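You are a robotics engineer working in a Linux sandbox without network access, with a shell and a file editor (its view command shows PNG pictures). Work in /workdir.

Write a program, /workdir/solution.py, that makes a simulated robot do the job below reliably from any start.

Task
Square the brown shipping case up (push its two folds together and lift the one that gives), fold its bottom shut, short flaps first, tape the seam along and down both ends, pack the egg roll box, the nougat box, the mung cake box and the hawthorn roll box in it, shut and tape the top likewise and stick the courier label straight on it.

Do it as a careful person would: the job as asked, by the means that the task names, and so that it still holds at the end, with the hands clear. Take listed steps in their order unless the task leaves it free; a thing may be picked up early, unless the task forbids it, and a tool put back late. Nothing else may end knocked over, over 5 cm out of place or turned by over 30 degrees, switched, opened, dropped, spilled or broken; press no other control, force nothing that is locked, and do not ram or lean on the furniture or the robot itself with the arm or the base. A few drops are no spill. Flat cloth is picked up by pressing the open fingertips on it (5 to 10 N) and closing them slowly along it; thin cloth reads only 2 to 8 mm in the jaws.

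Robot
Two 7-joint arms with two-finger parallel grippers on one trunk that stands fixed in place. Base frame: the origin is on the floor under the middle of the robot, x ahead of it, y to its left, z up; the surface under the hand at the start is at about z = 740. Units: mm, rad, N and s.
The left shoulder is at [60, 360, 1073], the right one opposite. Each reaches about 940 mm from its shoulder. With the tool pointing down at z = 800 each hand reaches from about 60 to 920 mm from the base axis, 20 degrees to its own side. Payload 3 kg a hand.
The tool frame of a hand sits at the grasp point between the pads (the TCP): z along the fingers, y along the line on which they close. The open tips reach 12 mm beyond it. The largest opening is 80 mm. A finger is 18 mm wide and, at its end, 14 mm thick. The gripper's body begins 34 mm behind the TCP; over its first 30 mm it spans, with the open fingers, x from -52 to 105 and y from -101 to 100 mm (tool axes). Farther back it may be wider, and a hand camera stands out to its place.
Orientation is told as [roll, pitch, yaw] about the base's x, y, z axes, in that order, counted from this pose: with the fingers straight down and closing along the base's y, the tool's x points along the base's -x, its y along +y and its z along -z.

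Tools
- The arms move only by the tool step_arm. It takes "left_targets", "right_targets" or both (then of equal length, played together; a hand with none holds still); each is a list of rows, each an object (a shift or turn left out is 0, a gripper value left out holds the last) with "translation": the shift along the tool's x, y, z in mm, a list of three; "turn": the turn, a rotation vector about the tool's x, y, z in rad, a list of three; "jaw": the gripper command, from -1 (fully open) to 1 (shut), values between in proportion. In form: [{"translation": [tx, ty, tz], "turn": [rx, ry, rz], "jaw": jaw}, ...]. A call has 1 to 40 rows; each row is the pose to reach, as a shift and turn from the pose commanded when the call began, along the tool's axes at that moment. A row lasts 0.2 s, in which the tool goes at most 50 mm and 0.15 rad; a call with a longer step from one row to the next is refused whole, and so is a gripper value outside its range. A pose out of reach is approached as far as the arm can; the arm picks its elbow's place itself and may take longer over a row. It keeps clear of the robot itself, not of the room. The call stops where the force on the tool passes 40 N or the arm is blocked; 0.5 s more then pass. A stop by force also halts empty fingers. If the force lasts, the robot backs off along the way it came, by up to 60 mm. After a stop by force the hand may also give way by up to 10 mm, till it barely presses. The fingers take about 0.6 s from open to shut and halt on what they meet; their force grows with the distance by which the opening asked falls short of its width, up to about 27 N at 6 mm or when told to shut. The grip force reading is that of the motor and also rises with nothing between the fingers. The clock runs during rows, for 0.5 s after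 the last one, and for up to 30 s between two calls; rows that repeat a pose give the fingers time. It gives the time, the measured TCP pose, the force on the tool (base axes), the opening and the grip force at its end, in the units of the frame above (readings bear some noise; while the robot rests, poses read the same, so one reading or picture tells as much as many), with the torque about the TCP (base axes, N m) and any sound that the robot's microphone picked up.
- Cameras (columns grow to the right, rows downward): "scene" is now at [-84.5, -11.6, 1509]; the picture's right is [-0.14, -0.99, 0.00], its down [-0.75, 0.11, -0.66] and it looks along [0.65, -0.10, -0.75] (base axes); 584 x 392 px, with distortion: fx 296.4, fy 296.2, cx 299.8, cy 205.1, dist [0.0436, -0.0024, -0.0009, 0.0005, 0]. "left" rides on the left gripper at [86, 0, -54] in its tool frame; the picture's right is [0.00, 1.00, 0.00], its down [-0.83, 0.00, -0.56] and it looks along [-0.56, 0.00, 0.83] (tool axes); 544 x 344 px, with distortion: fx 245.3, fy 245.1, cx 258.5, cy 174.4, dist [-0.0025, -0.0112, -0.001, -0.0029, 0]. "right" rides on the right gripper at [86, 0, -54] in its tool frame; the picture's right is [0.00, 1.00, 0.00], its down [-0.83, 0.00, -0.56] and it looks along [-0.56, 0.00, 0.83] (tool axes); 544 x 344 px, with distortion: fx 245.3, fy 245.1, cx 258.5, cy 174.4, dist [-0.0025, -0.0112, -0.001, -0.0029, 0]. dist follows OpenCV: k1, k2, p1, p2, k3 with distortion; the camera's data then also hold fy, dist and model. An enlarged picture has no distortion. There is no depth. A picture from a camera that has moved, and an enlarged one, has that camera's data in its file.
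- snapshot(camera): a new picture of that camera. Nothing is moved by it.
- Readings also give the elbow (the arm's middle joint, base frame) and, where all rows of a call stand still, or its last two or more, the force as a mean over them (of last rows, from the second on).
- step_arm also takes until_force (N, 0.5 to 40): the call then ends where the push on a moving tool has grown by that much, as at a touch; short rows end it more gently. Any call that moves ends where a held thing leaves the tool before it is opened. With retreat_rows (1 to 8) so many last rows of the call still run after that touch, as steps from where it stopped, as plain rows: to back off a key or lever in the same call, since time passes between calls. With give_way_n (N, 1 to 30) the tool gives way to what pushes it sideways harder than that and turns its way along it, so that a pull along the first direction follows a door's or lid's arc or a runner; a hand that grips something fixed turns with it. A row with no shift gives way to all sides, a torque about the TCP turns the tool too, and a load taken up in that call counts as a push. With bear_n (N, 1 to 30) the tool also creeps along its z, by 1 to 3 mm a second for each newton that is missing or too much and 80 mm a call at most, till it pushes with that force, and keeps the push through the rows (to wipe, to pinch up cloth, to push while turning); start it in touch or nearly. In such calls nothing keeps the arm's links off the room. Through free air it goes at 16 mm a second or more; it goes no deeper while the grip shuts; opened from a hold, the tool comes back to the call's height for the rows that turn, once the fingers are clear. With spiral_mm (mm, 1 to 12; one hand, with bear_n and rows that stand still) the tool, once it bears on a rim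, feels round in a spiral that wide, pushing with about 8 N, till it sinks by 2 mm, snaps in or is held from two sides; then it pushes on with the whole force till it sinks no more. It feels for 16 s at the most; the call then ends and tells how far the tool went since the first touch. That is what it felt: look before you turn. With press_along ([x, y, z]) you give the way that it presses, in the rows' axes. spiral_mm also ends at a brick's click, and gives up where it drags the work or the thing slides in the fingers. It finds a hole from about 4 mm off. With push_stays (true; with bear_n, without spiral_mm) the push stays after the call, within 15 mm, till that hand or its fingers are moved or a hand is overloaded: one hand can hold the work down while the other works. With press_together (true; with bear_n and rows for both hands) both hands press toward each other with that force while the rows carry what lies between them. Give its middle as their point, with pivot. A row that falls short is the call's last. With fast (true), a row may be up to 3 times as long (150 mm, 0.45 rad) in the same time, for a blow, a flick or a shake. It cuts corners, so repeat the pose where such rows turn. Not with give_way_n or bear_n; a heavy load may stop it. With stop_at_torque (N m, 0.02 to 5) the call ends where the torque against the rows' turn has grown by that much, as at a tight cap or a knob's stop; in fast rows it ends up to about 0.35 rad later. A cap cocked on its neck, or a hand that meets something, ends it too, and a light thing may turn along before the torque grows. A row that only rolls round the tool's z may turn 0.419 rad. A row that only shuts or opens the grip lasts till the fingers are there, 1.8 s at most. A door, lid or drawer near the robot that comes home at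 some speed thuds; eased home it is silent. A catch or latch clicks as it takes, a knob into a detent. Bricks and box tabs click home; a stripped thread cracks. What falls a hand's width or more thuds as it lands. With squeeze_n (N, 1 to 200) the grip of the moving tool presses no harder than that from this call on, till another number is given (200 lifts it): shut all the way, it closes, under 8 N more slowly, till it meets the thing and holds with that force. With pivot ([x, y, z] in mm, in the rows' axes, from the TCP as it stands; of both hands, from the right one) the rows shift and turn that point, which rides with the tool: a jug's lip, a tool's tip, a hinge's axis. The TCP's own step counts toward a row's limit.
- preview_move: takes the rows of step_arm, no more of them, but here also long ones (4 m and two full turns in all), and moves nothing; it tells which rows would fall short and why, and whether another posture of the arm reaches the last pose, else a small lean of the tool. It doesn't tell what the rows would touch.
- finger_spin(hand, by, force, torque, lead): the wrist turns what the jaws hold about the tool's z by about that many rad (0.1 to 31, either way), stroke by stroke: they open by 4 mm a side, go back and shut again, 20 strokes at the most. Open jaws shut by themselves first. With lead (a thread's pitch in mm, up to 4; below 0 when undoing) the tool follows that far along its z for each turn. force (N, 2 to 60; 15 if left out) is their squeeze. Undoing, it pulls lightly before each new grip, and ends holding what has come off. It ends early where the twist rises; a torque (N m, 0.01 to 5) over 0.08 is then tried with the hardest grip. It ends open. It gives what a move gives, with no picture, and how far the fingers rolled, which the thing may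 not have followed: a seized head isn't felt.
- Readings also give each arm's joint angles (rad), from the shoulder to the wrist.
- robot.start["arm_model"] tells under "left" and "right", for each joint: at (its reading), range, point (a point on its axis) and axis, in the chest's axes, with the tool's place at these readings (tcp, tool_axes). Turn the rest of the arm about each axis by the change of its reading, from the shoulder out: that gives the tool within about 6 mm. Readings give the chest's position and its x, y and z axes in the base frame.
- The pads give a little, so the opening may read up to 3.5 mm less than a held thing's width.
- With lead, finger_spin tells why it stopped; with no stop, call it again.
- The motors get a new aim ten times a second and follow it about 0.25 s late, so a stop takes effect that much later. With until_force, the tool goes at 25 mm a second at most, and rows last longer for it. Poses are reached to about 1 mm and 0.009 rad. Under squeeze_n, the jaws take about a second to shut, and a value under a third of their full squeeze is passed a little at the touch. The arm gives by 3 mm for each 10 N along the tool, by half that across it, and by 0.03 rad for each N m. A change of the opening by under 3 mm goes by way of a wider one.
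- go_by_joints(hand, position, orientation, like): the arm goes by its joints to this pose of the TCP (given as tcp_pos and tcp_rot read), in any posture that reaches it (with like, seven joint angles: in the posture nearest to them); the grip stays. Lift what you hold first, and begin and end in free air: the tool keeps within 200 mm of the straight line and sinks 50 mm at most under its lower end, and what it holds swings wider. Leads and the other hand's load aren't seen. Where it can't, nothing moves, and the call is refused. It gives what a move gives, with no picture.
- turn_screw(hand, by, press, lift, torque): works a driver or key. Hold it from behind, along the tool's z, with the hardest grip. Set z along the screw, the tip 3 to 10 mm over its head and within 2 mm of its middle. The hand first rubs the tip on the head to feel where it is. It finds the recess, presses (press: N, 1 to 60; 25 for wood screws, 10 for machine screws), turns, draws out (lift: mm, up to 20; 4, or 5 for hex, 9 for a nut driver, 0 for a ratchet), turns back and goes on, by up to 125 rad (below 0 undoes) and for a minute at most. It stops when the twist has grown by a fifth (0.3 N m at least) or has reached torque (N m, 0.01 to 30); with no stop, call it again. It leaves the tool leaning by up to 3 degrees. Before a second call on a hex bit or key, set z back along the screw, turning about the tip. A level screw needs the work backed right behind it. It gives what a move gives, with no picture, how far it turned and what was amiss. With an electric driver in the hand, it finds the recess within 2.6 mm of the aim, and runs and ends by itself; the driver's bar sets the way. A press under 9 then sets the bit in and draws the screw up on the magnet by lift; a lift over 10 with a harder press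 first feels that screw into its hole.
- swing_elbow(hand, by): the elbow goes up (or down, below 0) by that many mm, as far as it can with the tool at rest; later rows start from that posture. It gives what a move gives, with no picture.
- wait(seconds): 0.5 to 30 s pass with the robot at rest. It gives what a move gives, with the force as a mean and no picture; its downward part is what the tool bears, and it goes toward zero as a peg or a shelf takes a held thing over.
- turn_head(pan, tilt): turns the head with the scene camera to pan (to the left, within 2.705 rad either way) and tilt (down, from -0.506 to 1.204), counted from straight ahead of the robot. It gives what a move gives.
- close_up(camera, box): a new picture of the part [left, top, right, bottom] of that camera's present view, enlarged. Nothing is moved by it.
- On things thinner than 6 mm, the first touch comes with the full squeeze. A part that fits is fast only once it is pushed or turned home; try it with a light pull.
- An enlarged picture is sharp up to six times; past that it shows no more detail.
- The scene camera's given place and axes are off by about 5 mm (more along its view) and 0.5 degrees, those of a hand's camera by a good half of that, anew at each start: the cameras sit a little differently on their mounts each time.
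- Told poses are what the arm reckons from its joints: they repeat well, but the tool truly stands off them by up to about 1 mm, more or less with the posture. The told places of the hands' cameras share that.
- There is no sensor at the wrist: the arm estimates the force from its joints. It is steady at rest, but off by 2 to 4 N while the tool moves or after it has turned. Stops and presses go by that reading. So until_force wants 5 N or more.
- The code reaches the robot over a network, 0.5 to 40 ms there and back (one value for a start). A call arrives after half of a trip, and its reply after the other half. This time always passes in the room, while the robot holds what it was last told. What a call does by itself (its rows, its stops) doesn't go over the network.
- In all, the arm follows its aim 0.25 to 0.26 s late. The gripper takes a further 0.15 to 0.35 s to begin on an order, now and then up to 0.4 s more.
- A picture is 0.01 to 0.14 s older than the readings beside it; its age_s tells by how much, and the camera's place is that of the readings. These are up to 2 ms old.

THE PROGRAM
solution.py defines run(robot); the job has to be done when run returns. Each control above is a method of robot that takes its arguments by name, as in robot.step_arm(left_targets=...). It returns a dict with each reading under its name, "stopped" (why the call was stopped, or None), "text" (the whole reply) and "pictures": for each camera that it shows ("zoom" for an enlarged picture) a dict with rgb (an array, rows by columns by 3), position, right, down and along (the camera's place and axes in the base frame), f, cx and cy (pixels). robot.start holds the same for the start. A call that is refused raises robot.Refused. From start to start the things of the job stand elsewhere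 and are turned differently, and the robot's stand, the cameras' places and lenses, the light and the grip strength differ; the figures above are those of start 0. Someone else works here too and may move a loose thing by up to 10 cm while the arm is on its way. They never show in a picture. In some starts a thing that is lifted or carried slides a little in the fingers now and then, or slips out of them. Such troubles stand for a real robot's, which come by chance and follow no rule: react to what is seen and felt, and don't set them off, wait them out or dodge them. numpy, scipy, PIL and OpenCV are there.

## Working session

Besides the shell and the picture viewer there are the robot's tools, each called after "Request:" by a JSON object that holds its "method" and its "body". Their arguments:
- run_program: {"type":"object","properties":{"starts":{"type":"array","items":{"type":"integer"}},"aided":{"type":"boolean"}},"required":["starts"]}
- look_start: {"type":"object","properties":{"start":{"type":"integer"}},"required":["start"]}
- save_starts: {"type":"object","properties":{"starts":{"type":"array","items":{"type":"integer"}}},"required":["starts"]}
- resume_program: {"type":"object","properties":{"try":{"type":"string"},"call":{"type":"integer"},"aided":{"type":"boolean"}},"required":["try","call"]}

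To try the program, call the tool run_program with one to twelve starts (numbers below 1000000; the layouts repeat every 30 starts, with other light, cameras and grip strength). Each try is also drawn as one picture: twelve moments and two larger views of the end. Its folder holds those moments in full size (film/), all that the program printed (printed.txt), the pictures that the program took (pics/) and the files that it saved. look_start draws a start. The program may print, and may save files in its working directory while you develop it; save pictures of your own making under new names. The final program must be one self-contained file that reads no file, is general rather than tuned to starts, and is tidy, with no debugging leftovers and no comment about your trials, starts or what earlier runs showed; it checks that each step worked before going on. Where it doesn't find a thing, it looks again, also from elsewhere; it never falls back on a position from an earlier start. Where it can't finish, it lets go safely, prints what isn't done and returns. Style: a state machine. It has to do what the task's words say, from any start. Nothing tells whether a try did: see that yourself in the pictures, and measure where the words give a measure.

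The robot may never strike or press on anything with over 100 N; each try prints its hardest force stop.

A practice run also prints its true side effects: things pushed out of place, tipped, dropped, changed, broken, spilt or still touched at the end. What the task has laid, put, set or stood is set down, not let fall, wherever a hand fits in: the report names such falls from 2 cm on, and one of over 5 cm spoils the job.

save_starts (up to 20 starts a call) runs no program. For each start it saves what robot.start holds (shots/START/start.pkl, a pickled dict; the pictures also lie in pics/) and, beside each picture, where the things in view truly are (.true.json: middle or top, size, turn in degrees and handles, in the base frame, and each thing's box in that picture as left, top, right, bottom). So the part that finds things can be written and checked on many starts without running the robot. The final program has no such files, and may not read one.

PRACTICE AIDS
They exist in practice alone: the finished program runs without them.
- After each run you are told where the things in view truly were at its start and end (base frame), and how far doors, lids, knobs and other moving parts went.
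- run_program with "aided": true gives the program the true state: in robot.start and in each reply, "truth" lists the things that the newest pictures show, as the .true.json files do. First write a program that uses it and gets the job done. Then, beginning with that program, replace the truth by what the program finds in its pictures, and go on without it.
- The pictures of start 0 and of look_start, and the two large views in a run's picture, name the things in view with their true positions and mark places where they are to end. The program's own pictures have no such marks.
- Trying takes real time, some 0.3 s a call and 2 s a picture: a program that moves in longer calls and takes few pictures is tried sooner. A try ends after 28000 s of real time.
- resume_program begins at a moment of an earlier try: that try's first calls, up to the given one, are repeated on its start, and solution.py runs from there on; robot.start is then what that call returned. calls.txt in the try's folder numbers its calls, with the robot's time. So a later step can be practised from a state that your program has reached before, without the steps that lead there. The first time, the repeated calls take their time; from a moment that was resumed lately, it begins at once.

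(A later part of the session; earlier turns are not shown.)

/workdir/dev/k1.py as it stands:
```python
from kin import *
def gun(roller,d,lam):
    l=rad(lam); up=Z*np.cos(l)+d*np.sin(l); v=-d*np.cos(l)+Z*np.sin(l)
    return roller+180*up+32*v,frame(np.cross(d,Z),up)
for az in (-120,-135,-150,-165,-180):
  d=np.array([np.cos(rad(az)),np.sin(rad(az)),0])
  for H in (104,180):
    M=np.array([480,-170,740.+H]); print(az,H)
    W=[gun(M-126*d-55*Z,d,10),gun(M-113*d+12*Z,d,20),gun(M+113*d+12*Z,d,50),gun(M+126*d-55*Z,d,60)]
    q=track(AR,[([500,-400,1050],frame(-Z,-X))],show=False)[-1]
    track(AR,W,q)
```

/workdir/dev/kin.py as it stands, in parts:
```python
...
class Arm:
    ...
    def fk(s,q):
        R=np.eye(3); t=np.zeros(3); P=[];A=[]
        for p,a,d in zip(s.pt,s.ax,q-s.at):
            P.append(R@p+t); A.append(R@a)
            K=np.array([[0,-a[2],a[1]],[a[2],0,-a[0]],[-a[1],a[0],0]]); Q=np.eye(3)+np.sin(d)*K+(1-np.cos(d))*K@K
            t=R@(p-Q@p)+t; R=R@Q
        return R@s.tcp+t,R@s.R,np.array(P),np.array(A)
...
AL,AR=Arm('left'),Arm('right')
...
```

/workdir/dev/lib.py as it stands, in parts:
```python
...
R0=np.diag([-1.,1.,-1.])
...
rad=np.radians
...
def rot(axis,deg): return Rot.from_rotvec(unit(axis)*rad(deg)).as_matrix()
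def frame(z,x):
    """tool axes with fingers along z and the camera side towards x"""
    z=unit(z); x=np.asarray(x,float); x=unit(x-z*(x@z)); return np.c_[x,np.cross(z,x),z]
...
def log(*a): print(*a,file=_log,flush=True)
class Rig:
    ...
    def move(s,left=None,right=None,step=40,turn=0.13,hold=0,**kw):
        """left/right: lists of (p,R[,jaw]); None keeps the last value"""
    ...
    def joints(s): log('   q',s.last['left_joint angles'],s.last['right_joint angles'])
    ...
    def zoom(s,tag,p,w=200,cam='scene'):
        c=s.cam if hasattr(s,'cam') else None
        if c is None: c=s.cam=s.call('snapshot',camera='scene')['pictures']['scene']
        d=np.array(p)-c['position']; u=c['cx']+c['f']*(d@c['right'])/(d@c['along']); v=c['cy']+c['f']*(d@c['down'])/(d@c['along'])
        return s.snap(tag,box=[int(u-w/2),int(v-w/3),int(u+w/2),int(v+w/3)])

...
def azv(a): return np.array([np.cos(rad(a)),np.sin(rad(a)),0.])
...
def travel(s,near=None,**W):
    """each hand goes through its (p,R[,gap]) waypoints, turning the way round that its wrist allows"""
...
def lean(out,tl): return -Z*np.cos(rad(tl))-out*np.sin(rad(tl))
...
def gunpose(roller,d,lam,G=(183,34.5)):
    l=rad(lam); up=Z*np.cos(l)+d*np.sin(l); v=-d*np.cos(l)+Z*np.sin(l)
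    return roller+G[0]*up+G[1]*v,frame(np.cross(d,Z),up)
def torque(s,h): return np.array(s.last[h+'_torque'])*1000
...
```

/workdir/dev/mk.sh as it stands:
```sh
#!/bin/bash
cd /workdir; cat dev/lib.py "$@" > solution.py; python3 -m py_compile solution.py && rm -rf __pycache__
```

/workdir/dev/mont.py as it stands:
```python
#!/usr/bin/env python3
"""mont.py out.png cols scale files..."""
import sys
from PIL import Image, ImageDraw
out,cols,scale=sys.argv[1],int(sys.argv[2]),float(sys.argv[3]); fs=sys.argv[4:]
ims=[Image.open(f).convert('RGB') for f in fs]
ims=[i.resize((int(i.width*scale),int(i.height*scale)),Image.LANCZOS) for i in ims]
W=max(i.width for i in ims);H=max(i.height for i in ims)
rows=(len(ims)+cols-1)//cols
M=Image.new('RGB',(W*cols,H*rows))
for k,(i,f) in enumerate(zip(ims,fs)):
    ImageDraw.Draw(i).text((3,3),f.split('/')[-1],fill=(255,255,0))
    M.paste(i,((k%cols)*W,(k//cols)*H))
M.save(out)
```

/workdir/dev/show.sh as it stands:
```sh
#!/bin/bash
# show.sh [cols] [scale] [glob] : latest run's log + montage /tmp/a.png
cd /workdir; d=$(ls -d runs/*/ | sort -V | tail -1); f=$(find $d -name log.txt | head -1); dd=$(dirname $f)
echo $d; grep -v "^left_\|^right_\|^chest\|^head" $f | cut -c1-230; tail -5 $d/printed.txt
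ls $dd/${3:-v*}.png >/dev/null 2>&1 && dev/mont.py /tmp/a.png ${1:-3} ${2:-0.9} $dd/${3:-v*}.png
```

View /tmp/a.png

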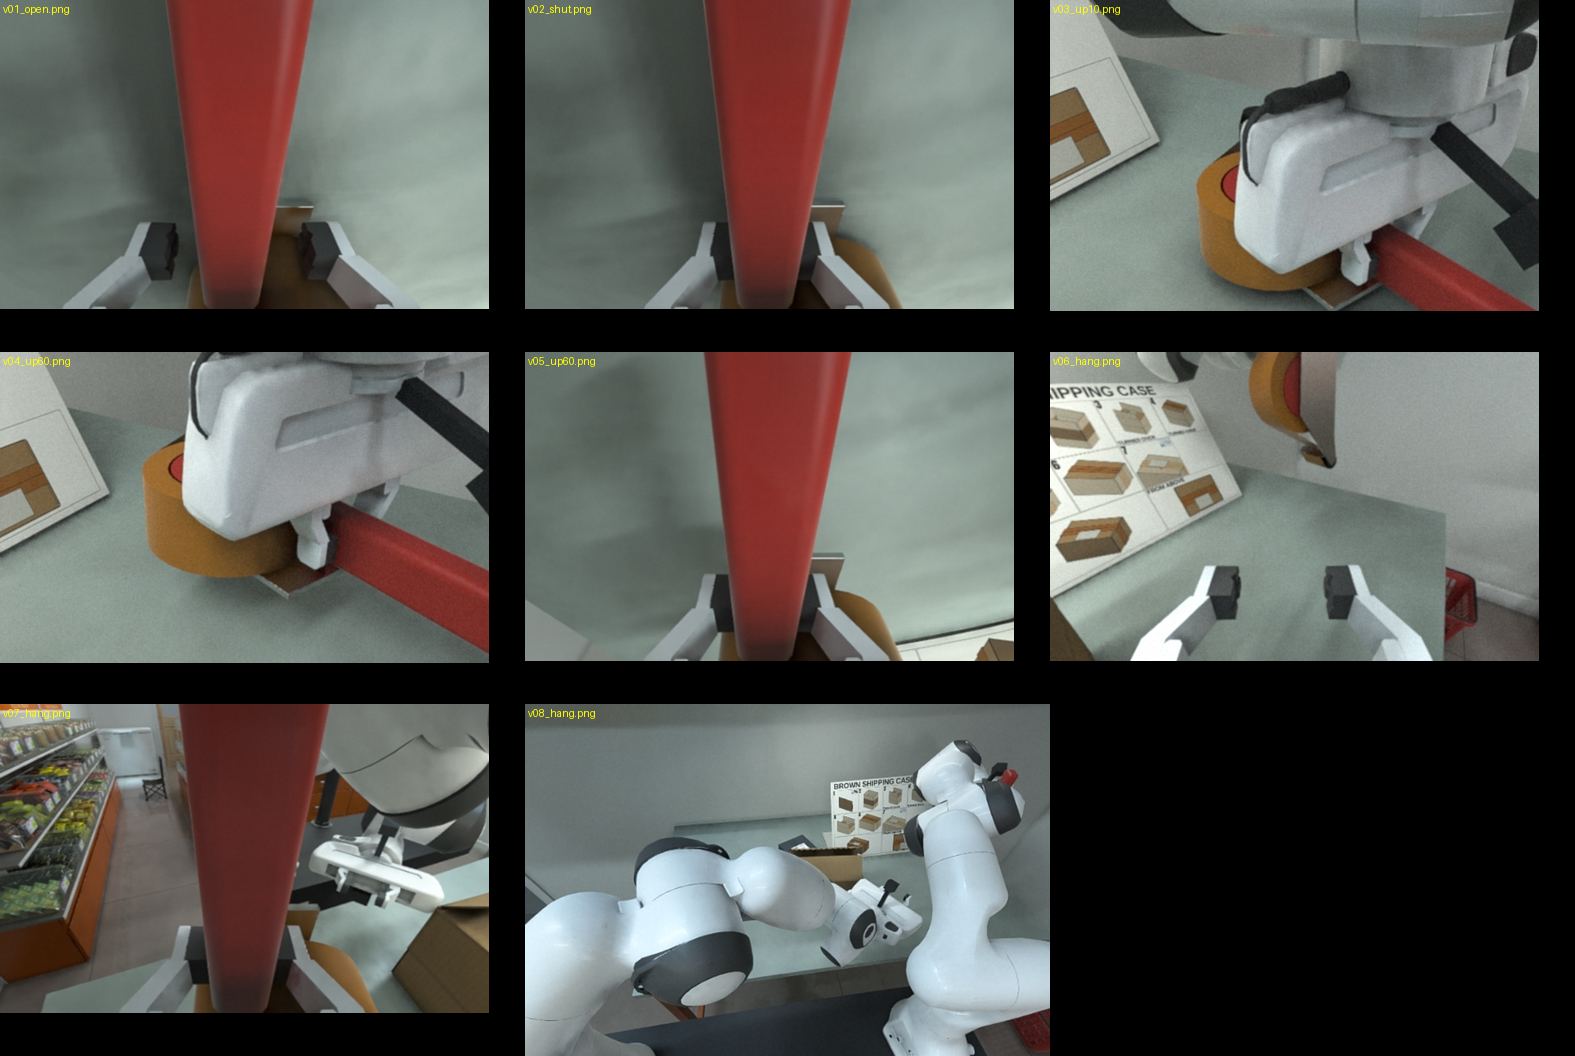

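```bash
cd /workdir
cat > dev/e10.py <<'E'
def run(robot):
    g=Rig(robot); V=[470,-200,880]
    a=azv(-120); b=np.cross(Z,a); H=np.array([460,-164,918.75])
    C=np.array([510.5,-619.5,769]); u=azv(-19.7); v=np.cross(Z,u)
    P=C-75*u-25.5*v; R=frame(-Z,-u)
    g.travel(right=[(g.p['right']+100*b+30*Z,None),(P+200*Z,R,56),(P+60*Z,R)])
    g.move(right=[(P,R)],step=15,hold=1); g.move(right=(P,R,0),hold=6)
    g.move(right=[(P+20*Z,R),(P+200*Z,R)],step=25)
    G=lambda x,z,lam:gunpose(H+x*a+z*Z+4*b,a,lam)
    g.travel(left=[([420,100,1100],None)])
    g.travel(right=[(P+330*Z+100*u,frame(-u-Z*.5,Z)),G(-100,110,0),G(-170,80,0)]); g.joints(); g.zoom('gun',V,400)
    RH=frame(-Z,azv(-140))
    hold=lambda z,gap:(H+75*a+(z+12)*Z,RH,gap)
    g.travel(left=[(H+75*a-100*b+130*Z,RH,64),hold(70,64),hold(42,64)]); g.joints()
    g.move(left=[hold(32,54),hold(20,44),hold(6,38),hold(-2,38)],step=5,hold=3); g.zoom('held',V,300)
    g.move(right=[G(-150,-35,0),G(-135,-35,0)],step=20,hold=2); g.zoom('near',V,300);log(g.torque('right')); g.joints()
    g.move(right=[G(-123,-35,0)],step=3,hold=3); g.zoom('wall',V,300);log(g.torque('right'))
    g.move(right=[G(-123,-4,0)],step=5,hold=3); g.zoom('up',V,300);log(g.torque('right'))
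    g.move(right=[G(-111-12.5*np.cos(rad(t)),-2+12.5*np.sin(rad(t)),t/9) for t in range(15,91,15)],step=4,hold=3); g.zoom('edge',V,300);log(g.torque('right'))
    g.move(right=[G(-40,10.5,10)],step=8,hold=3); g.zoom('top',V,300);log(g.torque('right'))
    g.move(left=[hold(60,38),(H+75*a-150*b+130*Z,RH)]); g.travel(left=[([380,200,1100],R0)]); g.zoom('free',V,240)
E
dev/mk.sh dev/e10.py
```

```text
(no output)
```

Request:
{"method": "resume_program", "body": {"try": "028_start0", "call": 82, "aided": true}}

```text
start 0: the program ran to its end; ended at 192 s after 25 calls; force stops 1, the hardest at 40 N; side effects: order gun is still touched; picture: runs/030_start0/film.png
truly, at the start (base frame, mm): brown shipping case middle [445.0, -214.0, 742.0], turned -74.0 degrees; egg roll box middle [613.0, 237.0, 767.0], turned -82.0 degrees; brown shipping case inside top [402.0, -226.0, 818.0], turned -74.0 degrees; nougat box middle [530.0, 229.0, 763.0], turned -87.0 degrees; mung cake box middle [624.0, 119.0, 765.0], turned -88.0 degrees; hawthorn roll box middle [541.0, 111.0, 766.0], turned -83.0 degrees; courier label middle [695.0, -169.0, 815.0], turned -65.0 degrees; brown shipping case back wall middle [485.0, -358.0, 751.0], turned to 178.0 degrees (shut 90.0, open 0.0); brown shipping case back top flap middle [571.0, -334.0, 751.0], turned to 0.0 degrees (shut 90.0, open 0.0); brown shipping case back bottom flap middle [399.0, -382.0, 751.0], turned to 0.0 degrees (shut 90.0, open 0.0); green order tray middle [577.0, 174.0, 746.0], turned -175.0 degrees; brown shipping case front top flap middle [530.0, -190.0, 742.0], turned to 0.0 degrees (shut 90.0, open 0.0); brown shipping case left wall middle [435.0, -180.0, 748.0], turned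 to 2.0 degrees (shut 90.0, open 0.0); brown shipping case front bottom flap middle [359.0, -237.0, 742.0], turned to 0.0 degrees (shut 90.0, open 0.0); brown shipping case left top flap middle [517.0, -157.0, 748.0], turned to 0.0 degrees (shut 90.0, open 0.0); brown shipping case left bottom flap middle [354.0, -202.0, 748.0], turned to 0.0 degrees (shut 90.0, open 0.0)
truly, at the end (base frame, mm): brown shipping case middle [366.0, -49.0, 866.0], turned -115.0 degrees; egg roll box middle [613.0, 237.0, 767.0], turned -82.0 degrees; brown shipping case inside top [436.0, -81.0, 911.0], turned -115.0 degrees; nougat box middle [530.0, 229.0, 763.0], turned -87.0 degrees; mung cake box middle [624.0, 119.0, 765.0], turned -88.0 degrees; hawthorn roll box middle [541.0, 111.0, 766.0], turned -83.0 degrees; courier label middle [695.0, -169.0, 815.0], turned -65.0 degrees; red tape gun middle [504.0, -113.0, 1085.0], turned 7.0 degrees; brown shipping case back bottom flap middle [479.0, -101.0, 941.0], turned to 50.2 degrees (shut 90.0, open 0.0); brown shipping case front bottom flap middle [391.0, -60.0, 943.0], turned to 46.2 degrees (shut 90.0, open 0.0); brown shipping case right bottom flap middle [405.0, -148.0, 915.0], turned to 87.1 degrees (shut 90.0, open 0.0); brown shipping case left bottom flap middle [466.0, -14.0, 915.0], turned to 86.8 degrees (shut 90.0, open 0.0); brown shipping case back wall middle [505.0, -113.0, 866.0], turned to 90.3 degrees (shut 90.0, open 0.0); brown shipping case right wall middle [389.0, -183.0, 866.0], turned to 89.7 degrees (shut 90.0, open 0.0); brown shipping case left wall middle [482.0, 21.0, 866.0], turned to 89.7 degrees (shut 90.0, open 0.0); brown shipping case right top flap middle [389.0, -182.0, 781.0], turned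 to 0.8 degrees (shut 90.0, open 0.0)
truly, parts that move: brown shipping case back wall turns from 90 (shut) to 0 (open) degrees: 178 at the start, 90.3 to 178 on the way, 90.3 at the end; brown shipping case back top flap turns from 90 (shut) to 0 (open) degrees: 0 at the start, -7.8 to 0 on the way, -7.8 at the end; brown shipping case back bottom flap turns from 90 (shut) to 0 (open) degrees: 0 at the start, 0 to 51.7 on the way, 50.2 at the end; brown shipping case front top flap turns from 90 (shut) to 0 (open) degrees: 0 at the start, 0 to 1.4 on the way, 1.4 at the end; brown shipping case left wall turns from 90 (shut) to 0 (open) degrees: 2 at the start, 2 to 89.7 on the way, 89.7 at the end; brown shipping case front bottom flap turns from 90 (shut) to 0 (open) degrees: 0 at the start, 0 to 46.6 on the way, 46.2 at the end; brown shipping case left top flap turns from 90 (shut) to 0 (open) degrees: 0 at the start, -0.5 to 0 on the way, -0.5 at the end; brown shipping case left bottom flap turns from 90 (shut) to 0 (open) degrees: 0 at the start, 0 to 88.6 on the way, 86.8 at the end
```

```bash
cd /workdir; dev/show.sh 3 0.9
```

```text
runs/030_start0/
  STOP 7 step_arm stopped in row 18 (right hand): the force on the tool passed its limit at 40 N (the readin
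   q [0.812, -0.499, -0.171, 2.581, -0.168, 0.75, 0.23] [0.454, 0.784, -0.998, 1.204, 0.581, 2.754, -0.086]
#9 gun L [ 419.5   99.1 1100.1] F[ 0.3 -1.7 -1.2] g40.5 R [ 529.8 -369.9 1148.9] F[ 2.1  2.9 -5.2] g21.8
     case [393.0, -123.0, 866.0] -120.0 90 bBf=52 bw=92 fBf=47 ftf=1 lBf=89 ltf=-0 lw=88 rBf=89 rw=88
  OFF left 135.0 0.11 left hand out of reach, approached as far as the arm can: row 12 (row 12: the arm would meet the other arm; short by 26.0 mm and 0.105 rad)|left joints allow a turn about the tool's z of: [0.349, -0.349]|the 
   q [0.867, 0.129, 0.213, 1.958, -0.04, 1.042, 1.688] [0.449, 0.785, -0.993, 1.203, 0.581, 2.761, -0.086]
  OFF left 164.8 0.11 left hand out of reach, approached as far as the arm can: row 1 (row 1: the arm would meet the other arm; short by 5.0 mm and 0.0 rad)|left joints allow a turn about the tool's z of: [0.349, -0.349]
#12 held L [ 342.4 -155.5 1052.7] F[ 0.4 -1.4  1.4] g54.5 R [ 529.4 -369.5 1149.2] F[ 1.6  1.4 -4.4] g21.8
     case [393.0, -123.0, 866.0] -120.0 90 bBf=52 bw=92 fBf=47 ftf=1 lBf=89 lw=88 rBf=89 rtf=1 rw=88
#14 near L [ 342.3 -155.1 1052.8] F[-1.2 -0.3  1.8] g54.5 R [ 547.5  -16.  1074.2] F[3.6 7.7 8.9] g29.4
     case [370.0, -50.0, 866.0] -115.0 91 bBf=50 bw=90 fBf=46 lBf=87 lw=90 rBf=87 rtf=1 rw=90
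[-590.  400.  410.]
   q [0.867, 0.129, 0.213, 1.96, -0.04, 1.04, 1.686] [0.049, 0.805, 0.344, 1.311, 0.967, 2.108, 0.991]
#16 wall L [ 342.5 -155.4 1052.7] F[-0.7 -0.3  1.7] g54.5 R [ 541.9  -29.3 1068.3] F[ 1.9  4.2 -3.6] g21.8
     case [366.0, -49.0, 866.0] -115.0 90 bBf=50 bw=90 fBf=46 lBf=87 lw=90 rBf=87 rtf=1 rw=90
[-280.   20.  400.]
#18 up L [ 342.5 -155.4 1052.7] F[-0.5 -0.6  1.6] g54.5 R [ 542.6  -29.5 1098.8] F[ 1.7  3.2 -5.4] g21.8
     case [366.0, -49.0, 866.0] -115.0 90 bBf=50 bw=90 fBf=46 lBf=87 lw=90 rBf=87 rtf=1 rw=90
[-120.  230.  290.]
#20 edge L [ 342.5 -155.4 1052.7] F[ 0.1 -0.4  2.4] g54.5 R [ 520.5  -67.7 1117. ] F[ 1.7  2.8 -5.5] g21.8
     case [366.0, -49.0, 866.0] -115.0 90 bBf=50 bw=90 fBf=46 lBf=87 lw=90 rBf=87 rtf=1 rw=90
[-230.  230.  320.]
#22 top L [ 342.5 -155.4 1052.7] F[-0.5 -1.1  2.1] g54.5 R [ 484.6 -128.7 1116.9] F[ 1.7  3.4 -4.9] g21.8
     case [366.0, -49.0, 866.0] -115.0 90 bBf=50 bw=90 fBf=46 lBf=87 lw=90 rBf=87 rtf=1 rw=90
[-120.  170.  340.]
#25 free L [ 379.7  199.9 1099.7] F[-0.7  0.   0.3] g38.5 R [ 484.7 -129.  1116.9] F[ 2.2  4.3 -4.4] g21.8
     case [366.0, -49.0, 866.0] -115.0 90 bBf=50 btf=-8 bw=90 fBf=46 lBf=87 lw=90 rBf=87 rw=90
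```

View /tmp/a.png

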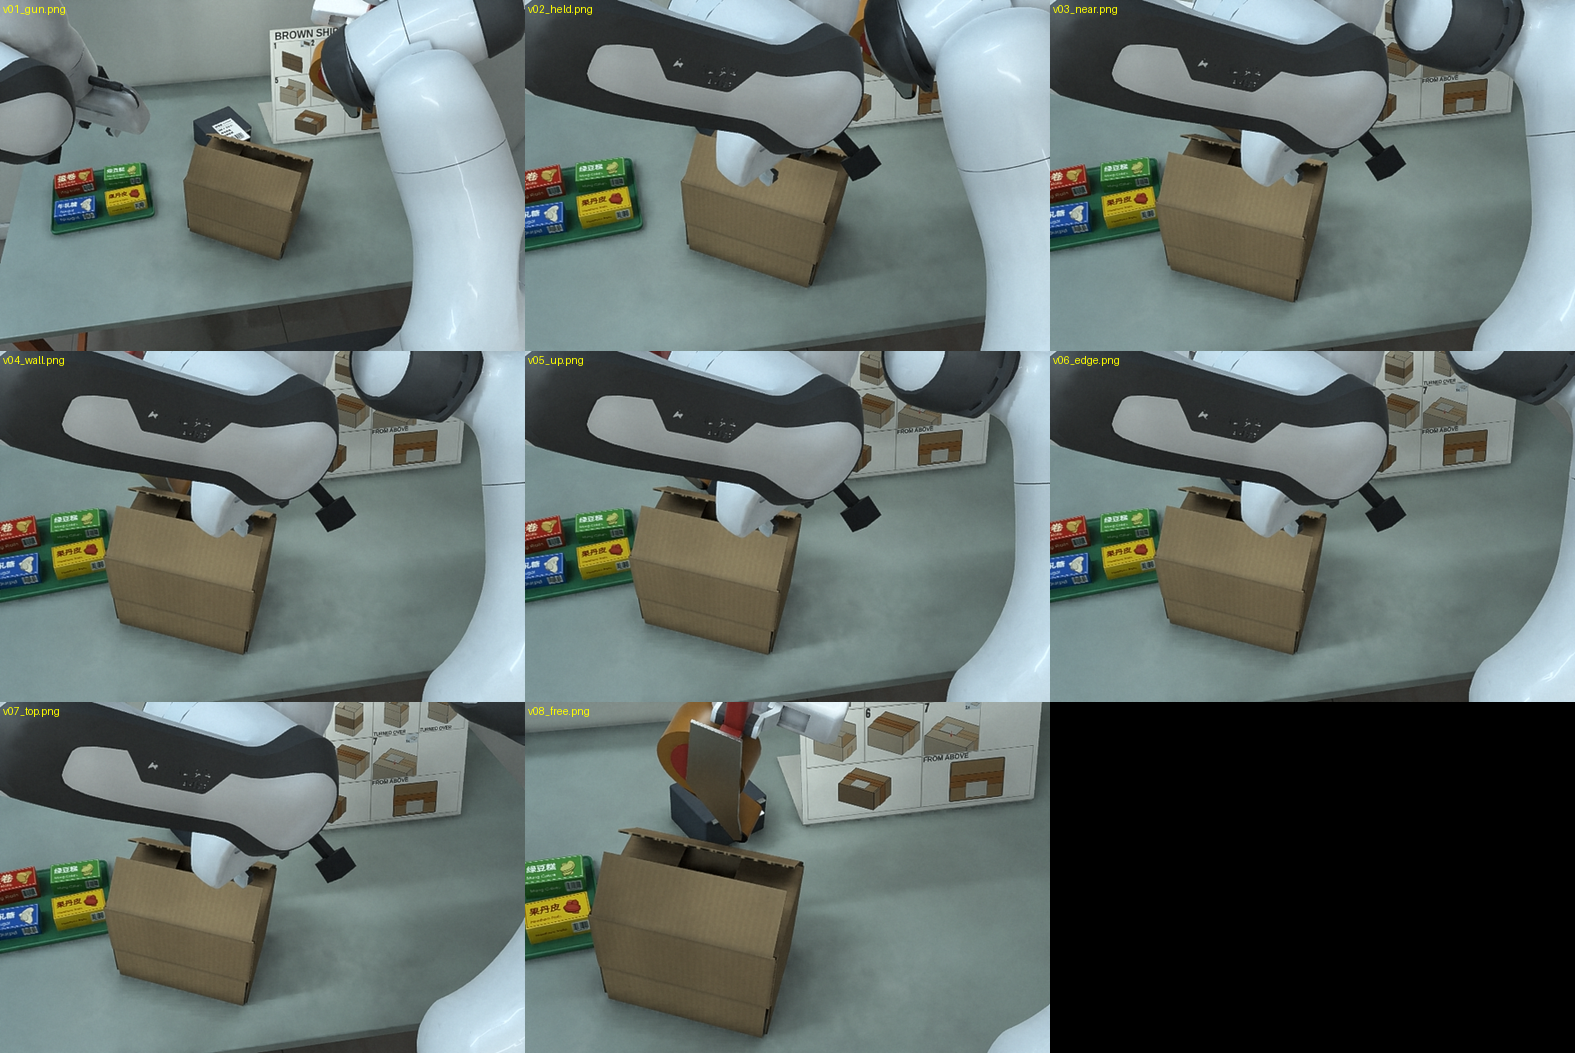

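View /workdir/runs/030_start0/film.png

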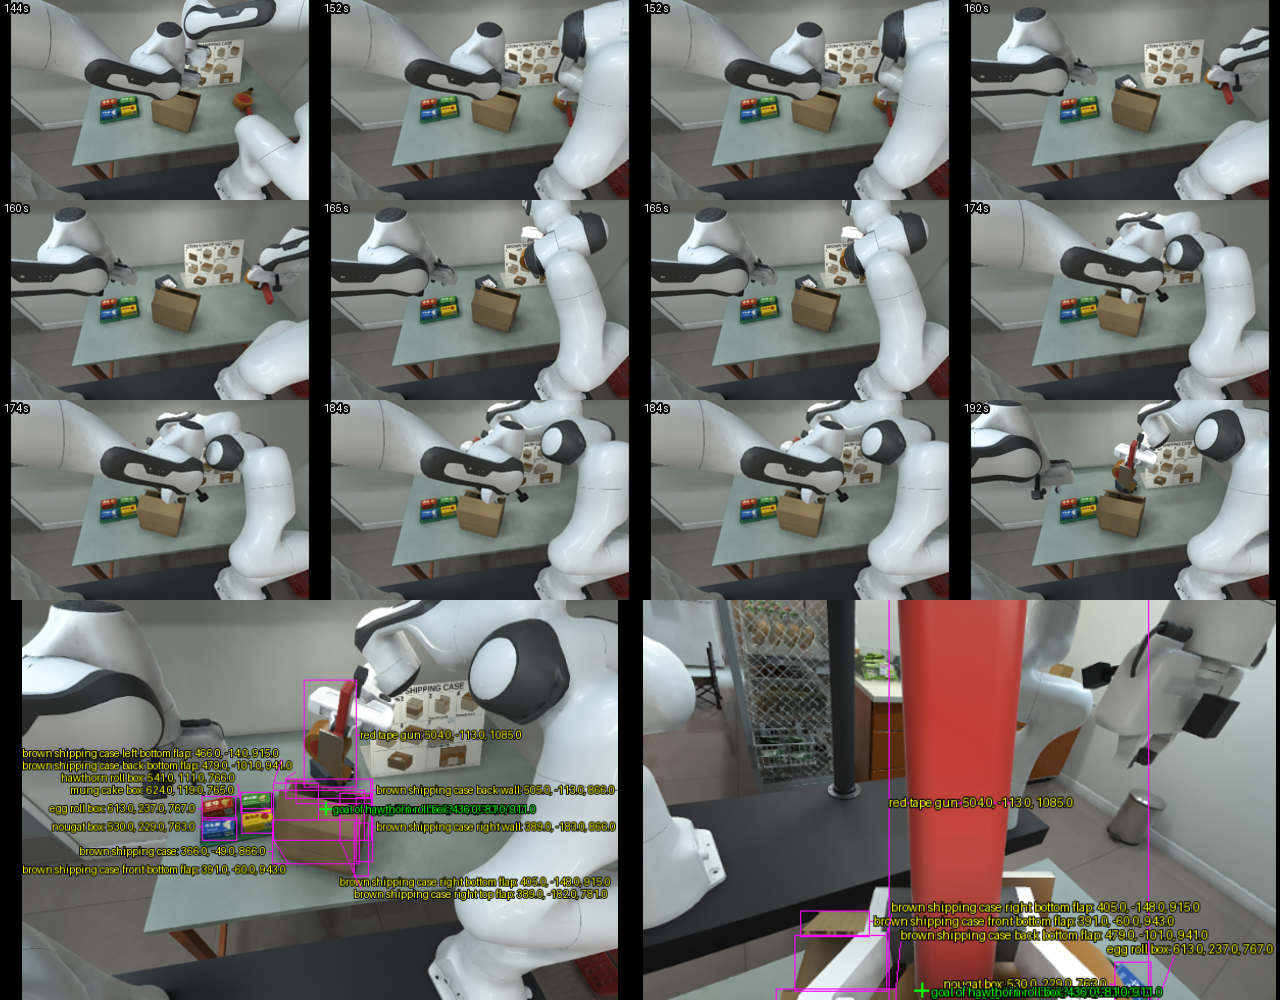

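```bash
cd /workdir; python3 - <<'E'
import sys; sys.path.insert(0,'dev')
from kin import *
for A in (AR,):
    print(A.at); x,Q,P,Ax=A.fk(np.array([0,0,0,1.57,0,1.57,0.])); print(x,Q,P.round(1),Ax.round(2),sep='\n')
E
python3 dev/k1.py; ls runs/030_start0/film
```

```text
[-0.02 -0.22  0.    2.49  0.    0.87 -0.02]
[ 614.88 -360.06 1264.83]
[[-1. -0.  0.]
 [-0.  1.  0.]
 [-0.  0. -1.]]
[[  60.1 -360.  1072.9]
 [  60.1 -360.  1072.9]
 [  60.1 -360.  1388.9]
 [ 142.6 -360.  1388.9]
 [ 526.6 -360.  1471.7]
 [ 526.6 -360.  1471.7]
 [ 614.7 -360.1 1364.8]]
[[ 0.  0.  1.]
 [ 0.  1.  0.]
 [ 0. -0.  1.]
 [ 0.  1. -0.]
 [ 1.  0.  0.]
 [ 0.  1.  0.]
 [ 0.  0. -1.]]
-120 104
ok  [0.08 0.89 0.21 1.37 0.88 2.1  0.6 ] m0.84 elbow [ 355. -320. 1208.] wrist [ 692. -217. 1035.]
ok  [-0.    0.69  0.23  1.54  0.87  2.16  0.42] m0.97 elbow [ 324. -342. 1265.] wrist [ 669. -256. 1099.]
ok  [-0.37  0.38  0.11  2.11  0.32  2.19 -0.64] m0.92 elbow [ 243. -421. 1336.] wrist [ 534. -490. 1082.]
ok  [-0.42  0.56  0.1   2.11  0.21  2.02 -0.9 ] m0.92 elbow [ 280. -449. 1298.] wrist [ 520. -515.  994.]
-120 180
ok  [0.08 0.77 0.2  1.39 0.95 2.17 0.68] m0.95 elbow [ 336. -322. 1244.] wrist [ 689. -222. 1105.]
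ok  [0.   0.59 0.21 1.53 0.96 2.24 0.52] m0.89 elbow [ 302. -342. 1292.] wrist [ 666. -261. 1169.]
ok  [-0.35  0.24  0.08  2.09  0.36  2.35 -0.6 ] m0.78 elbow [ 208. -407. 1360.] wrist [ 532. -494. 1157.]
ok  [-0.4   0.39  0.08  2.14  0.24  2.17 -0.88] m0.90 elbow [ 242. -431. 1335.] wrist [ 519. -516. 1069.]
-135 104
ok  [0.01 0.8  0.18 1.53 1.02 1.95 0.58] m0.93 elbow [ 343. -341. 1236.] wrist [ 673. -270. 1036.]
ok  [-0.05  0.59  0.19  1.72  1.02  2.    0.41] m1.12 elbow [ 303. -357. 1291.] wrist [ 641. -302. 1100.]
ok  [-0.35  0.19  0.01  2.41  0.51  2.05 -0.61] m0.63 elbow [ 193. -407. 1367.] wrist [ 448. -495. 1081.]
ok  [-0.39  0.4   0.    2.41  0.41  1.87 -0.92] m0.62 elbow [ 245. -436. 1331.] wrist [ 430. -512.  994.]
-135 180
ok  [0.02 0.67 0.16 1.56 1.09 2.01 0.67] m1.06 elbow [ 319. -341. 1271.] wrist [ 669. -274. 1106.]
ok  [-0.04  0.47  0.16  1.71  1.09  2.08  0.52] m1.05 elbow [ 276. -355. 1318.] wrist [ 637. -306. 1169.]
ok  [-0.32  0.02 -0.03  2.39  0.55  2.22 -0.52] m0.65 elbow [ 145. -391. 1387.] wrist [ 442. -501. 1155.]
ok  [-0.35  0.2  -0.05  2.45  0.43  2.03 -0.86] m0.59 elbow [ 192. -413. 1367.] wrist [ 427. -516. 1069.]
-150 104
ok  [-0.03  0.69  0.14  1.71  1.18  1.81  0.54] m1.04 elbow [ 325. -358. 1264.] wrist [ 643. -315. 1038.]
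ok  [-0.08  0.47  0.14  1.9   1.18  1.86  0.38] m1.14 elbow [ 276. -366. 1318.] wrist [ 603. -338. 1101.]
ok  [-0.32 -0.   -0.05  2.69  0.73  1.92 -0.58] m0.35 elbow [ 136. -389. 1389.] wrist [ 362. -477. 1080.]
ok  [-0.35  0.26 -0.07  2.7   0.64  1.73 -0.95] m0.34 elbow [ 210. -420. 1357.] wrist [ 346. -486.  994.]
-150 180
ok  [-0.02  0.55  0.11  1.74  1.22  1.87  0.64] m1.17 elbow [ 296. -355. 1299.] wrist [ 638. -318. 1108.]
ok  [-0.06  0.35  0.11  1.89  1.23  1.92  0.5 ] m1.14 elbow [ 244. -363. 1343.] wrist [ 597. -342. 1170.]
ok  [-0.29 -0.22 -0.11  2.69  0.76  2.08 -0.41] m0.35 elbow [  67. -371. 1399.] wrist [ 350. -484. 1151.]
ok  [-0.31 -0.01 -0.14  2.75  0.64  1.9  -0.81] m0.29 elbow [ 132. -395. 1390.] wrist [ 336. -492. 1068.]
-165 104
ok  [-0.07  0.58  0.1   1.9   1.34  1.68  0.48] m1.14 elbow [ 302. -368. 1292.] wrist [ 604. -351. 1041.]
ok  [-0.1   0.35  0.1   2.09  1.35  1.72  0.35] m0.95 elbow [ 245. -370. 1342.] wrist [ 558. -363. 1104.]
ok  [-0.27 -0.23 -0.06  2.97  1.01  1.78 -0.52] m0.07 elbow [  66. -367. 1399.] wrist [ 282. -437. 1079.]
ok  [-0.28  0.14 -0.08  2.95  0.96  1.61 -1.01] m0.09 elbow [ 180. -401. 1374.] wrist [ 274. -440.  995.]
-165 180
ok  [-0.04  0.43  0.06  1.93  1.38  1.73  0.6 ] m1.11 elbow [ 267. -364. 1325.] wrist [ 596. -353. 1111.]
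ok  [-0.07  0.21  0.06  2.08  1.38  1.76  0.48] m0.95 elbow [ 207. -365. 1364.] wrist [ 550. -366. 1172.]
ok  [-0.25 -0.54 -0.13  2.99  1.03  1.91 -0.25] m0.05 elbow [ -32. -347. 1386.] wrist [ 262. -443. 1144.]
ok  [-1.53 -0.58  1.24  2.99  1.07  2.22 -1.03] m0.05 elbow [ 132. -206. 1352.] wrist [ 275. -439. 1071.]
-180 104
ok  [-0.08  0.47  0.05  2.09  1.53  1.57  0.42] m0.95 elbow [ 275. -373. 1318.] wrist [ 557. -377. 1045.]
ok  [-0.09  0.23  0.05  2.27  1.53  1.58  0.3 ] m0.77 elbow [ 211. -369. 1363.] wrist [ 508. -377. 1106.]
BAD [-1.57 -0.6   1.43  2.98  1.45  2.25 -0.72] m0.06 elbow [ 141. -192. 1341.] wrist [ 285. -412. 1049.]
BAD [-1.89 -0.6   1.93  2.98  1.5   2.15 -1.31] m0.06 elbow [ 197. -193. 1318.] wrist [ 273. -391.  987.]
-180 180
ok  [-0.05  0.31  0.01  2.12  1.54  1.59  0.54] m0.92 elbow [ 234. -367. 1349.] wrist [ 548. -377. 1114.]
ok  [-0.05  0.07  0.01  2.27  1.54  1.6   0.45] m0.77 elbow [ 166. -364. 1382.] wrist [ 498. -377. 1173.]
BAD [-1.51 -1.21  1.14  2.92  1.46  2.86 -0.51] m0.12 elbow [ 118.  -73. 1217.] wrist [ 289. -421. 1154.]
BAD [-1.72 -1.23  1.69  2.92  1.38  2.86 -1.27] m0.12 elbow [ 186.  -75. 1170.] wrist [ 298. -424. 1031.]
00_144s.png
01_152s.png
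02_152s.png
03_160s.png
04_160s.png
05_165s.png
06_165s.png
07_174s.png
08_174s.png
09_184s.png
10_184s.png
11_192s.png
```

```bash
cd /workdir
cat > dev/e10.py <<'E'
def run(robot):
    g=Rig(robot); V=[470,-200,880]
    a=azv(-120); b=np.cross(Z,a); H=np.array([460,-164,918.75])
    C=np.array([510.5,-619.5,769]); u=azv(-19.7); v=np.cross(Z,u)
    P=C-75*u-25.5*v; R=frame(-Z,-u)
    g.travel(right=[(g.p['right']+100*b+30*Z,None),(P+200*Z,R,56),(P+60*Z,R)],left=[(g.p['left']-100*b,None),([330,60,1080],None)])
    g.move(right=[(P,R)],step=15,hold=1); g.move(right=(P,R,0),hold=6)
    g.move(right=[(P+20*Z,R),(P+200*Z,R)],step=25)
    G=lambda x,z,lam:gunpose(H+x*a+z*Z+4*b,a,lam)
    g.travel(right=[(P+300*Z,R),([600,-300,1100],frame(-Z,-b)),(G(-170,0,0)[0],None),G(-170,0,0)]); g.joints(); g.zoom('gun',V,400)
    def hold(z,yaw,x=50,y=0,tl=25):
        o=rot(Z,yaw)@-b; R=frame(lean(o,tl),o); return H+x*a+y*b+z*Z-R@[8,0,12],R,80
    g.travel(left=[hold(110,38,y=-60),hold(80,38),hold(48,38)]); g.joints()
    g.move(left=[hold(30,32),hold(5,26),hold(-2,26)],step=5,hold=3); g.zoom('held',V,300); g.joints()
    g.move(right=[G(-150,-35,0),G(-135,-35,0)],step=20,hold=2); g.zoom('near',V,300);log(g.torque('right')); g.joints()
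    g.move(right=[G(-123,-35,0)],step=3,hold=3); g.zoom('wall',V,300);log(g.torque('right'))
    g.move(right=[G(-123,-4,0)],step=5,hold=3); g.zoom('up',V,300);log(g.torque('right'))
    g.move(right=[G(-111-12.5*np.cos(rad(t)),-2+12.5*np.sin(rad(t)),t/9) for t in range(15,91,15)],step=4,hold=3); g.zoom('edge',V,300);log(g.torque('right'))
    g.move(right=[G(-40,10.5,10)],step=8,hold=3); g.zoom('top',V,300);log(g.torque('right'))
    g.move(left=[hold(60,26),hold(100,26,y=-150)]); g.travel(left=[([330,200,1100],R0)]); g.zoom('free',V,200)
E
dev/mk.sh dev/e10.py
```

```text
(no output)
```

Request:
{"method": "resume_program", "body": {"try": "028_start0", "call": 82, "aided": true}}

```text
start 0: the program ran to its end; ended at 188 s after 24 calls; force stops 0; side effects: order gun is still touched; picture: runs/031_start0/film.png
truly, at the start (base frame, mm): brown shipping case middle [445.0, -214.0, 742.0], turned -74.0 degrees; egg roll box middle [613.0, 237.0, 767.0], turned -82.0 degrees; brown shipping case inside top [402.0, -226.0, 818.0], turned -74.0 degrees; nougat box middle [530.0, 229.0, 763.0], turned -87.0 degrees; mung cake box middle [624.0, 119.0, 765.0], turned -88.0 degrees; hawthorn roll box middle [541.0, 111.0, 766.0], turned -83.0 degrees; courier label middle [695.0, -169.0, 815.0], turned -65.0 degrees; brown shipping case back wall middle [485.0, -358.0, 751.0], turned to 178.0 degrees (shut 90.0, open 0.0); brown shipping case back top flap middle [571.0, -334.0, 751.0], turned to 0.0 degrees (shut 90.0, open 0.0); brown shipping case back bottom flap middle [399.0, -382.0, 751.0], turned to 0.0 degrees (shut 90.0, open 0.0); green order tray middle [577.0, 174.0, 746.0], turned -175.0 degrees; brown shipping case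 front top flap middle [530.0, -190.0, 742.0], turned to 0.0 degrees (shut 90.0, open 0.0); brown shipping case left wall middle [435.0, -180.0, 748.0], turned to 2.0 degrees (shut 90.0, open 0.0); brown shipping case front bottom flap middle [359.0, -237.0, 742.0], turned to 0.0 degrees (shut 90.0, open 0.0); brown shipping case left top flap middle [517.0, -157.0, 748.0], turned to 0.0 degrees (shut 90.0, open 0.0); brown shipping case left bottom flap middle [354.0, -202.0, 748.0], turned to 0.0 degrees (shut 90.0, open 0.0)
truly, at the end (base frame, mm): brown shipping case middle [359.0, -197.0, 866.0], turned -115.0 degrees; egg roll box middle [613.0, 237.0, 767.0], turned -82.0 degrees; nougat box middle [530.0, 229.0, 763.0], turned -87.0 degrees; mung cake box middle [624.0, 119.0, 765.0], turned -88.0 degrees; hawthorn roll box middle [541.0, 111.0, 766.0], turned -83.0 degrees; courier label middle [695.0, -169.0, 815.0], turned -65.0 degrees; red tape gun middle [496.0, -109.0, 1082.0], turned 64.0 degrees; brown shipping case left bottom flap middle [457.0, -165.0, 914.0], turned to 88.5 degrees (shut 90.0, open 0.0); brown shipping case front bottom flap middle [384.0, -209.0, 944.0], turned to 45.9 degrees (shut 90.0, open 0.0); brown shipping case back bottom flap middle [468.0, -255.0, 941.0], turned to 51.6 degrees (shut 90.0, open 0.0); brown shipping case left wall middle [474.0, -131.0, 866.0], turned to 87.6 degrees (shut 90.0, open 0.0); brown shipping case right bottom flap middle [397.0, -300.0, 914.0], turned to 88.7 degrees (shut 90.0, open 0.0); brown shipping case back wall middle [495.0, -267.0, 866.0], turned to 92.4 degrees (shut 90.0, open 0.0); brown shipping case left top flap middle [474.0, -130.0, 781.0], turned to -0.5 degrees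 (shut 90.0, open 0.0); brown shipping case right wall middle [380.0, -334.0, 866.0], turned to 87.6 degrees (shut 90.0, open 0.0); brown shipping case front top flap middle [359.0, -197.0, 778.0], turned to 1.4 degrees (shut 90.0, open 0.0)
truly, parts that move: brown shipping case back wall turns from 90 (shut) to 0 (open) degrees: 178 at the start, 92.4 to 178 on the way, 92.4 at the end; brown shipping case back top flap turns from 90 (shut) to 0 (open) degrees: 0 at the start, -6.6 to 0 on the way, -6.6 at the end; brown shipping case back bottom flap turns from 90 (shut) to 0 (open) degrees: 0 at the start, 0 to 51.7 on the way, 51.6 at the end; brown shipping case front top flap turns from 90 (shut) to 0 (open) degrees: 0 at the start, 0 to 1.4 on the way, 1.4 at the end; brown shipping case left wall turns from 90 (shut) to 0 (open) degrees: 2 at the start, 2 to 87.6 on the way, 87.6 at the end; brown shipping case front bottom flap turns from 90 (shut) to 0 (open) degrees: 0 at the start, 0 to 46.6 on the way, 45.9 at the end; brown shipping case left top flap turns from 90 (shut) to 0 (open) degrees: 0 at the start, -0.5 to 0 on the way, -0.5 at the end; brown shipping case left bottom flap turns from 90 (shut) to 0 (open) degrees: 0 at the start, 0 to 88.6 on the way, 88.5 at the end
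```

```bash
cd /workdir; dev/show.sh 3 0.9
```

```text
runs/031_start0/
   q [0.932, -0.606, -0.065, 2.714, -0.206, 0.75, 0.478] [0.333, 0.852, -0.052, 1.114, 1.246, 2.264, 1.035]
#8 gun L [ 329.4   59.5 1080.5] F[-0.1 -0.1  0.2] g40.5 R [ 565.6   10.9 1101.8] F[ 0.5  3.  -5.1] g21.8
     case [393.0, -123.0, 866.0] -120.0 90 bBf=52 bw=92 fBf=47 ftf=1 lBf=89 ltf=-0 lw=88 rBf=89 rw=88
  OFF left 168.4 0.285 left hand out of reach, approached as far as the arm can: row 5 (row 5: the arm would meet the other arm; short by 34.0 mm and 0.087 rad)|left joints allow a turn about the tool's z of: [2.269, 0.0]
   q [0.803, -0.124, 0.225, 2.309, -0.38, 0.78, 1.14] [0.333, 0.85, -0.051, 1.117, 1.248, 2.262, 1.038]
  OFF left 185.8 0.129 left hand out of reach, approached as far as the arm can: row 1 (row 1: the arm would meet the other arm; short by 3.0 mm and 0.0 rad)|left joints allow a turn about the tool's z of: [2.269, 0.0]
#11 held L [ 362.6  -78.5 1057.5] F[ 0.8 -0.5  1. ] g79.9 R [ 565.1   11.7 1101.4] F[ 1.6  1.9 -4.9] g21.8
     case [393.0, -123.0, 866.0] -120.0 90 bBf=52 bw=92 fBf=47 ftf=1 lBf=89 ltf=-0 lw=88 rBf=89 rw=88
   q [0.803, -0.119, 0.225, 2.307, -0.382, 0.777, 1.14] [0.333, 0.852, -0.051, 1.115, 1.248, 2.262, 1.038]
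#13 near L [ 362.6  -78.6 1057.5] F[ 0.1 -0.6  0.7] g79.9 R [ 547.8  -18.8 1066.5] F[ 0.5  4.3 -3.9] g21.8
     case [393.0, -123.0, 866.0] -120.0 90 bBf=52 bw=92 fBf=47 ftf=1 lBf=89 ltf=-0 lw=88 rBf=89 rw=88
[-220.  130.  290.]
   q [0.803, -0.119, 0.225, 2.307, -0.382, 0.777, 1.14] [0.356, 0.792, -0.124, 1.288, 1.182, 2.271, 0.883]
#15 wall L [ 362.6  -78.5 1057.5] F[-0.5 -0.9  0.4] g79.9 R [ 542.3  -29.2 1066.3] F[ 1.5  4.5 -5.2] g21.8
     case [393.0, -124.0, 866.0] -120.0 90 bBf=52 bw=92 fBf=47 ftf=1 lBf=89 ltf=-0 lw=88 rBf=89 rw=88
[-140.  230.  280.]
#17 up L [ 362.7  -78.5 1057.4] F[-0.5  0.3  0.6] g79.9 R [ 542.1  -29.7 1097.3] F[ 2.7  3.1 -5.9] g21.8
     case [393.0, -124.0, 866.0] -120.0 90 bBf=52 bw=92 fBf=47 ftf=1 lBf=89 ltf=-0 lw=88 rBf=89 rw=88
[-180.  200.  310.]
#19 edge L [ 362.6  -78.5 1057.4] F[0.2 0.  1.5] g79.9 R [ 519.7  -68.  1115.4] F[ 1.3  3.6 -5. ] g21.8
     case [391.0, -129.0, 866.0] -120.0 90 bBf=52 bw=92 fBf=46 ftf=1 lBf=89 ltf=-0 lw=88 rBf=89 rw=88
[-270.  150.  330.]
#21 top L [ 362.6  -78.6 1057.5] F[0.6 1.1 1.2] g79.9 R [ 484.5 -129.4 1114.9] F[ 1.7  3.  -2.5] g21.8
     case [359.0, -197.0, 866.0] -115.0 90 bBf=52 bw=92 fBf=46 ftf=1 lBf=89 ltf=-0 lw=88 rBf=89
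[-350. -110.  210.]
#24 free L [ 329.1  200.  1098.5] F[ 0.2 -1.   0.6] g79.9 R [ 484.5 -129.3 1115. ] F[ 0.9  3.6 -3.5] g21.8
     case [359.0, -197.0, 866.0] -115.0 90 bBf=52 bw=92 fBf=46 lBf=88 ltf=-0 lw=88 rBf=89 rw=88
```

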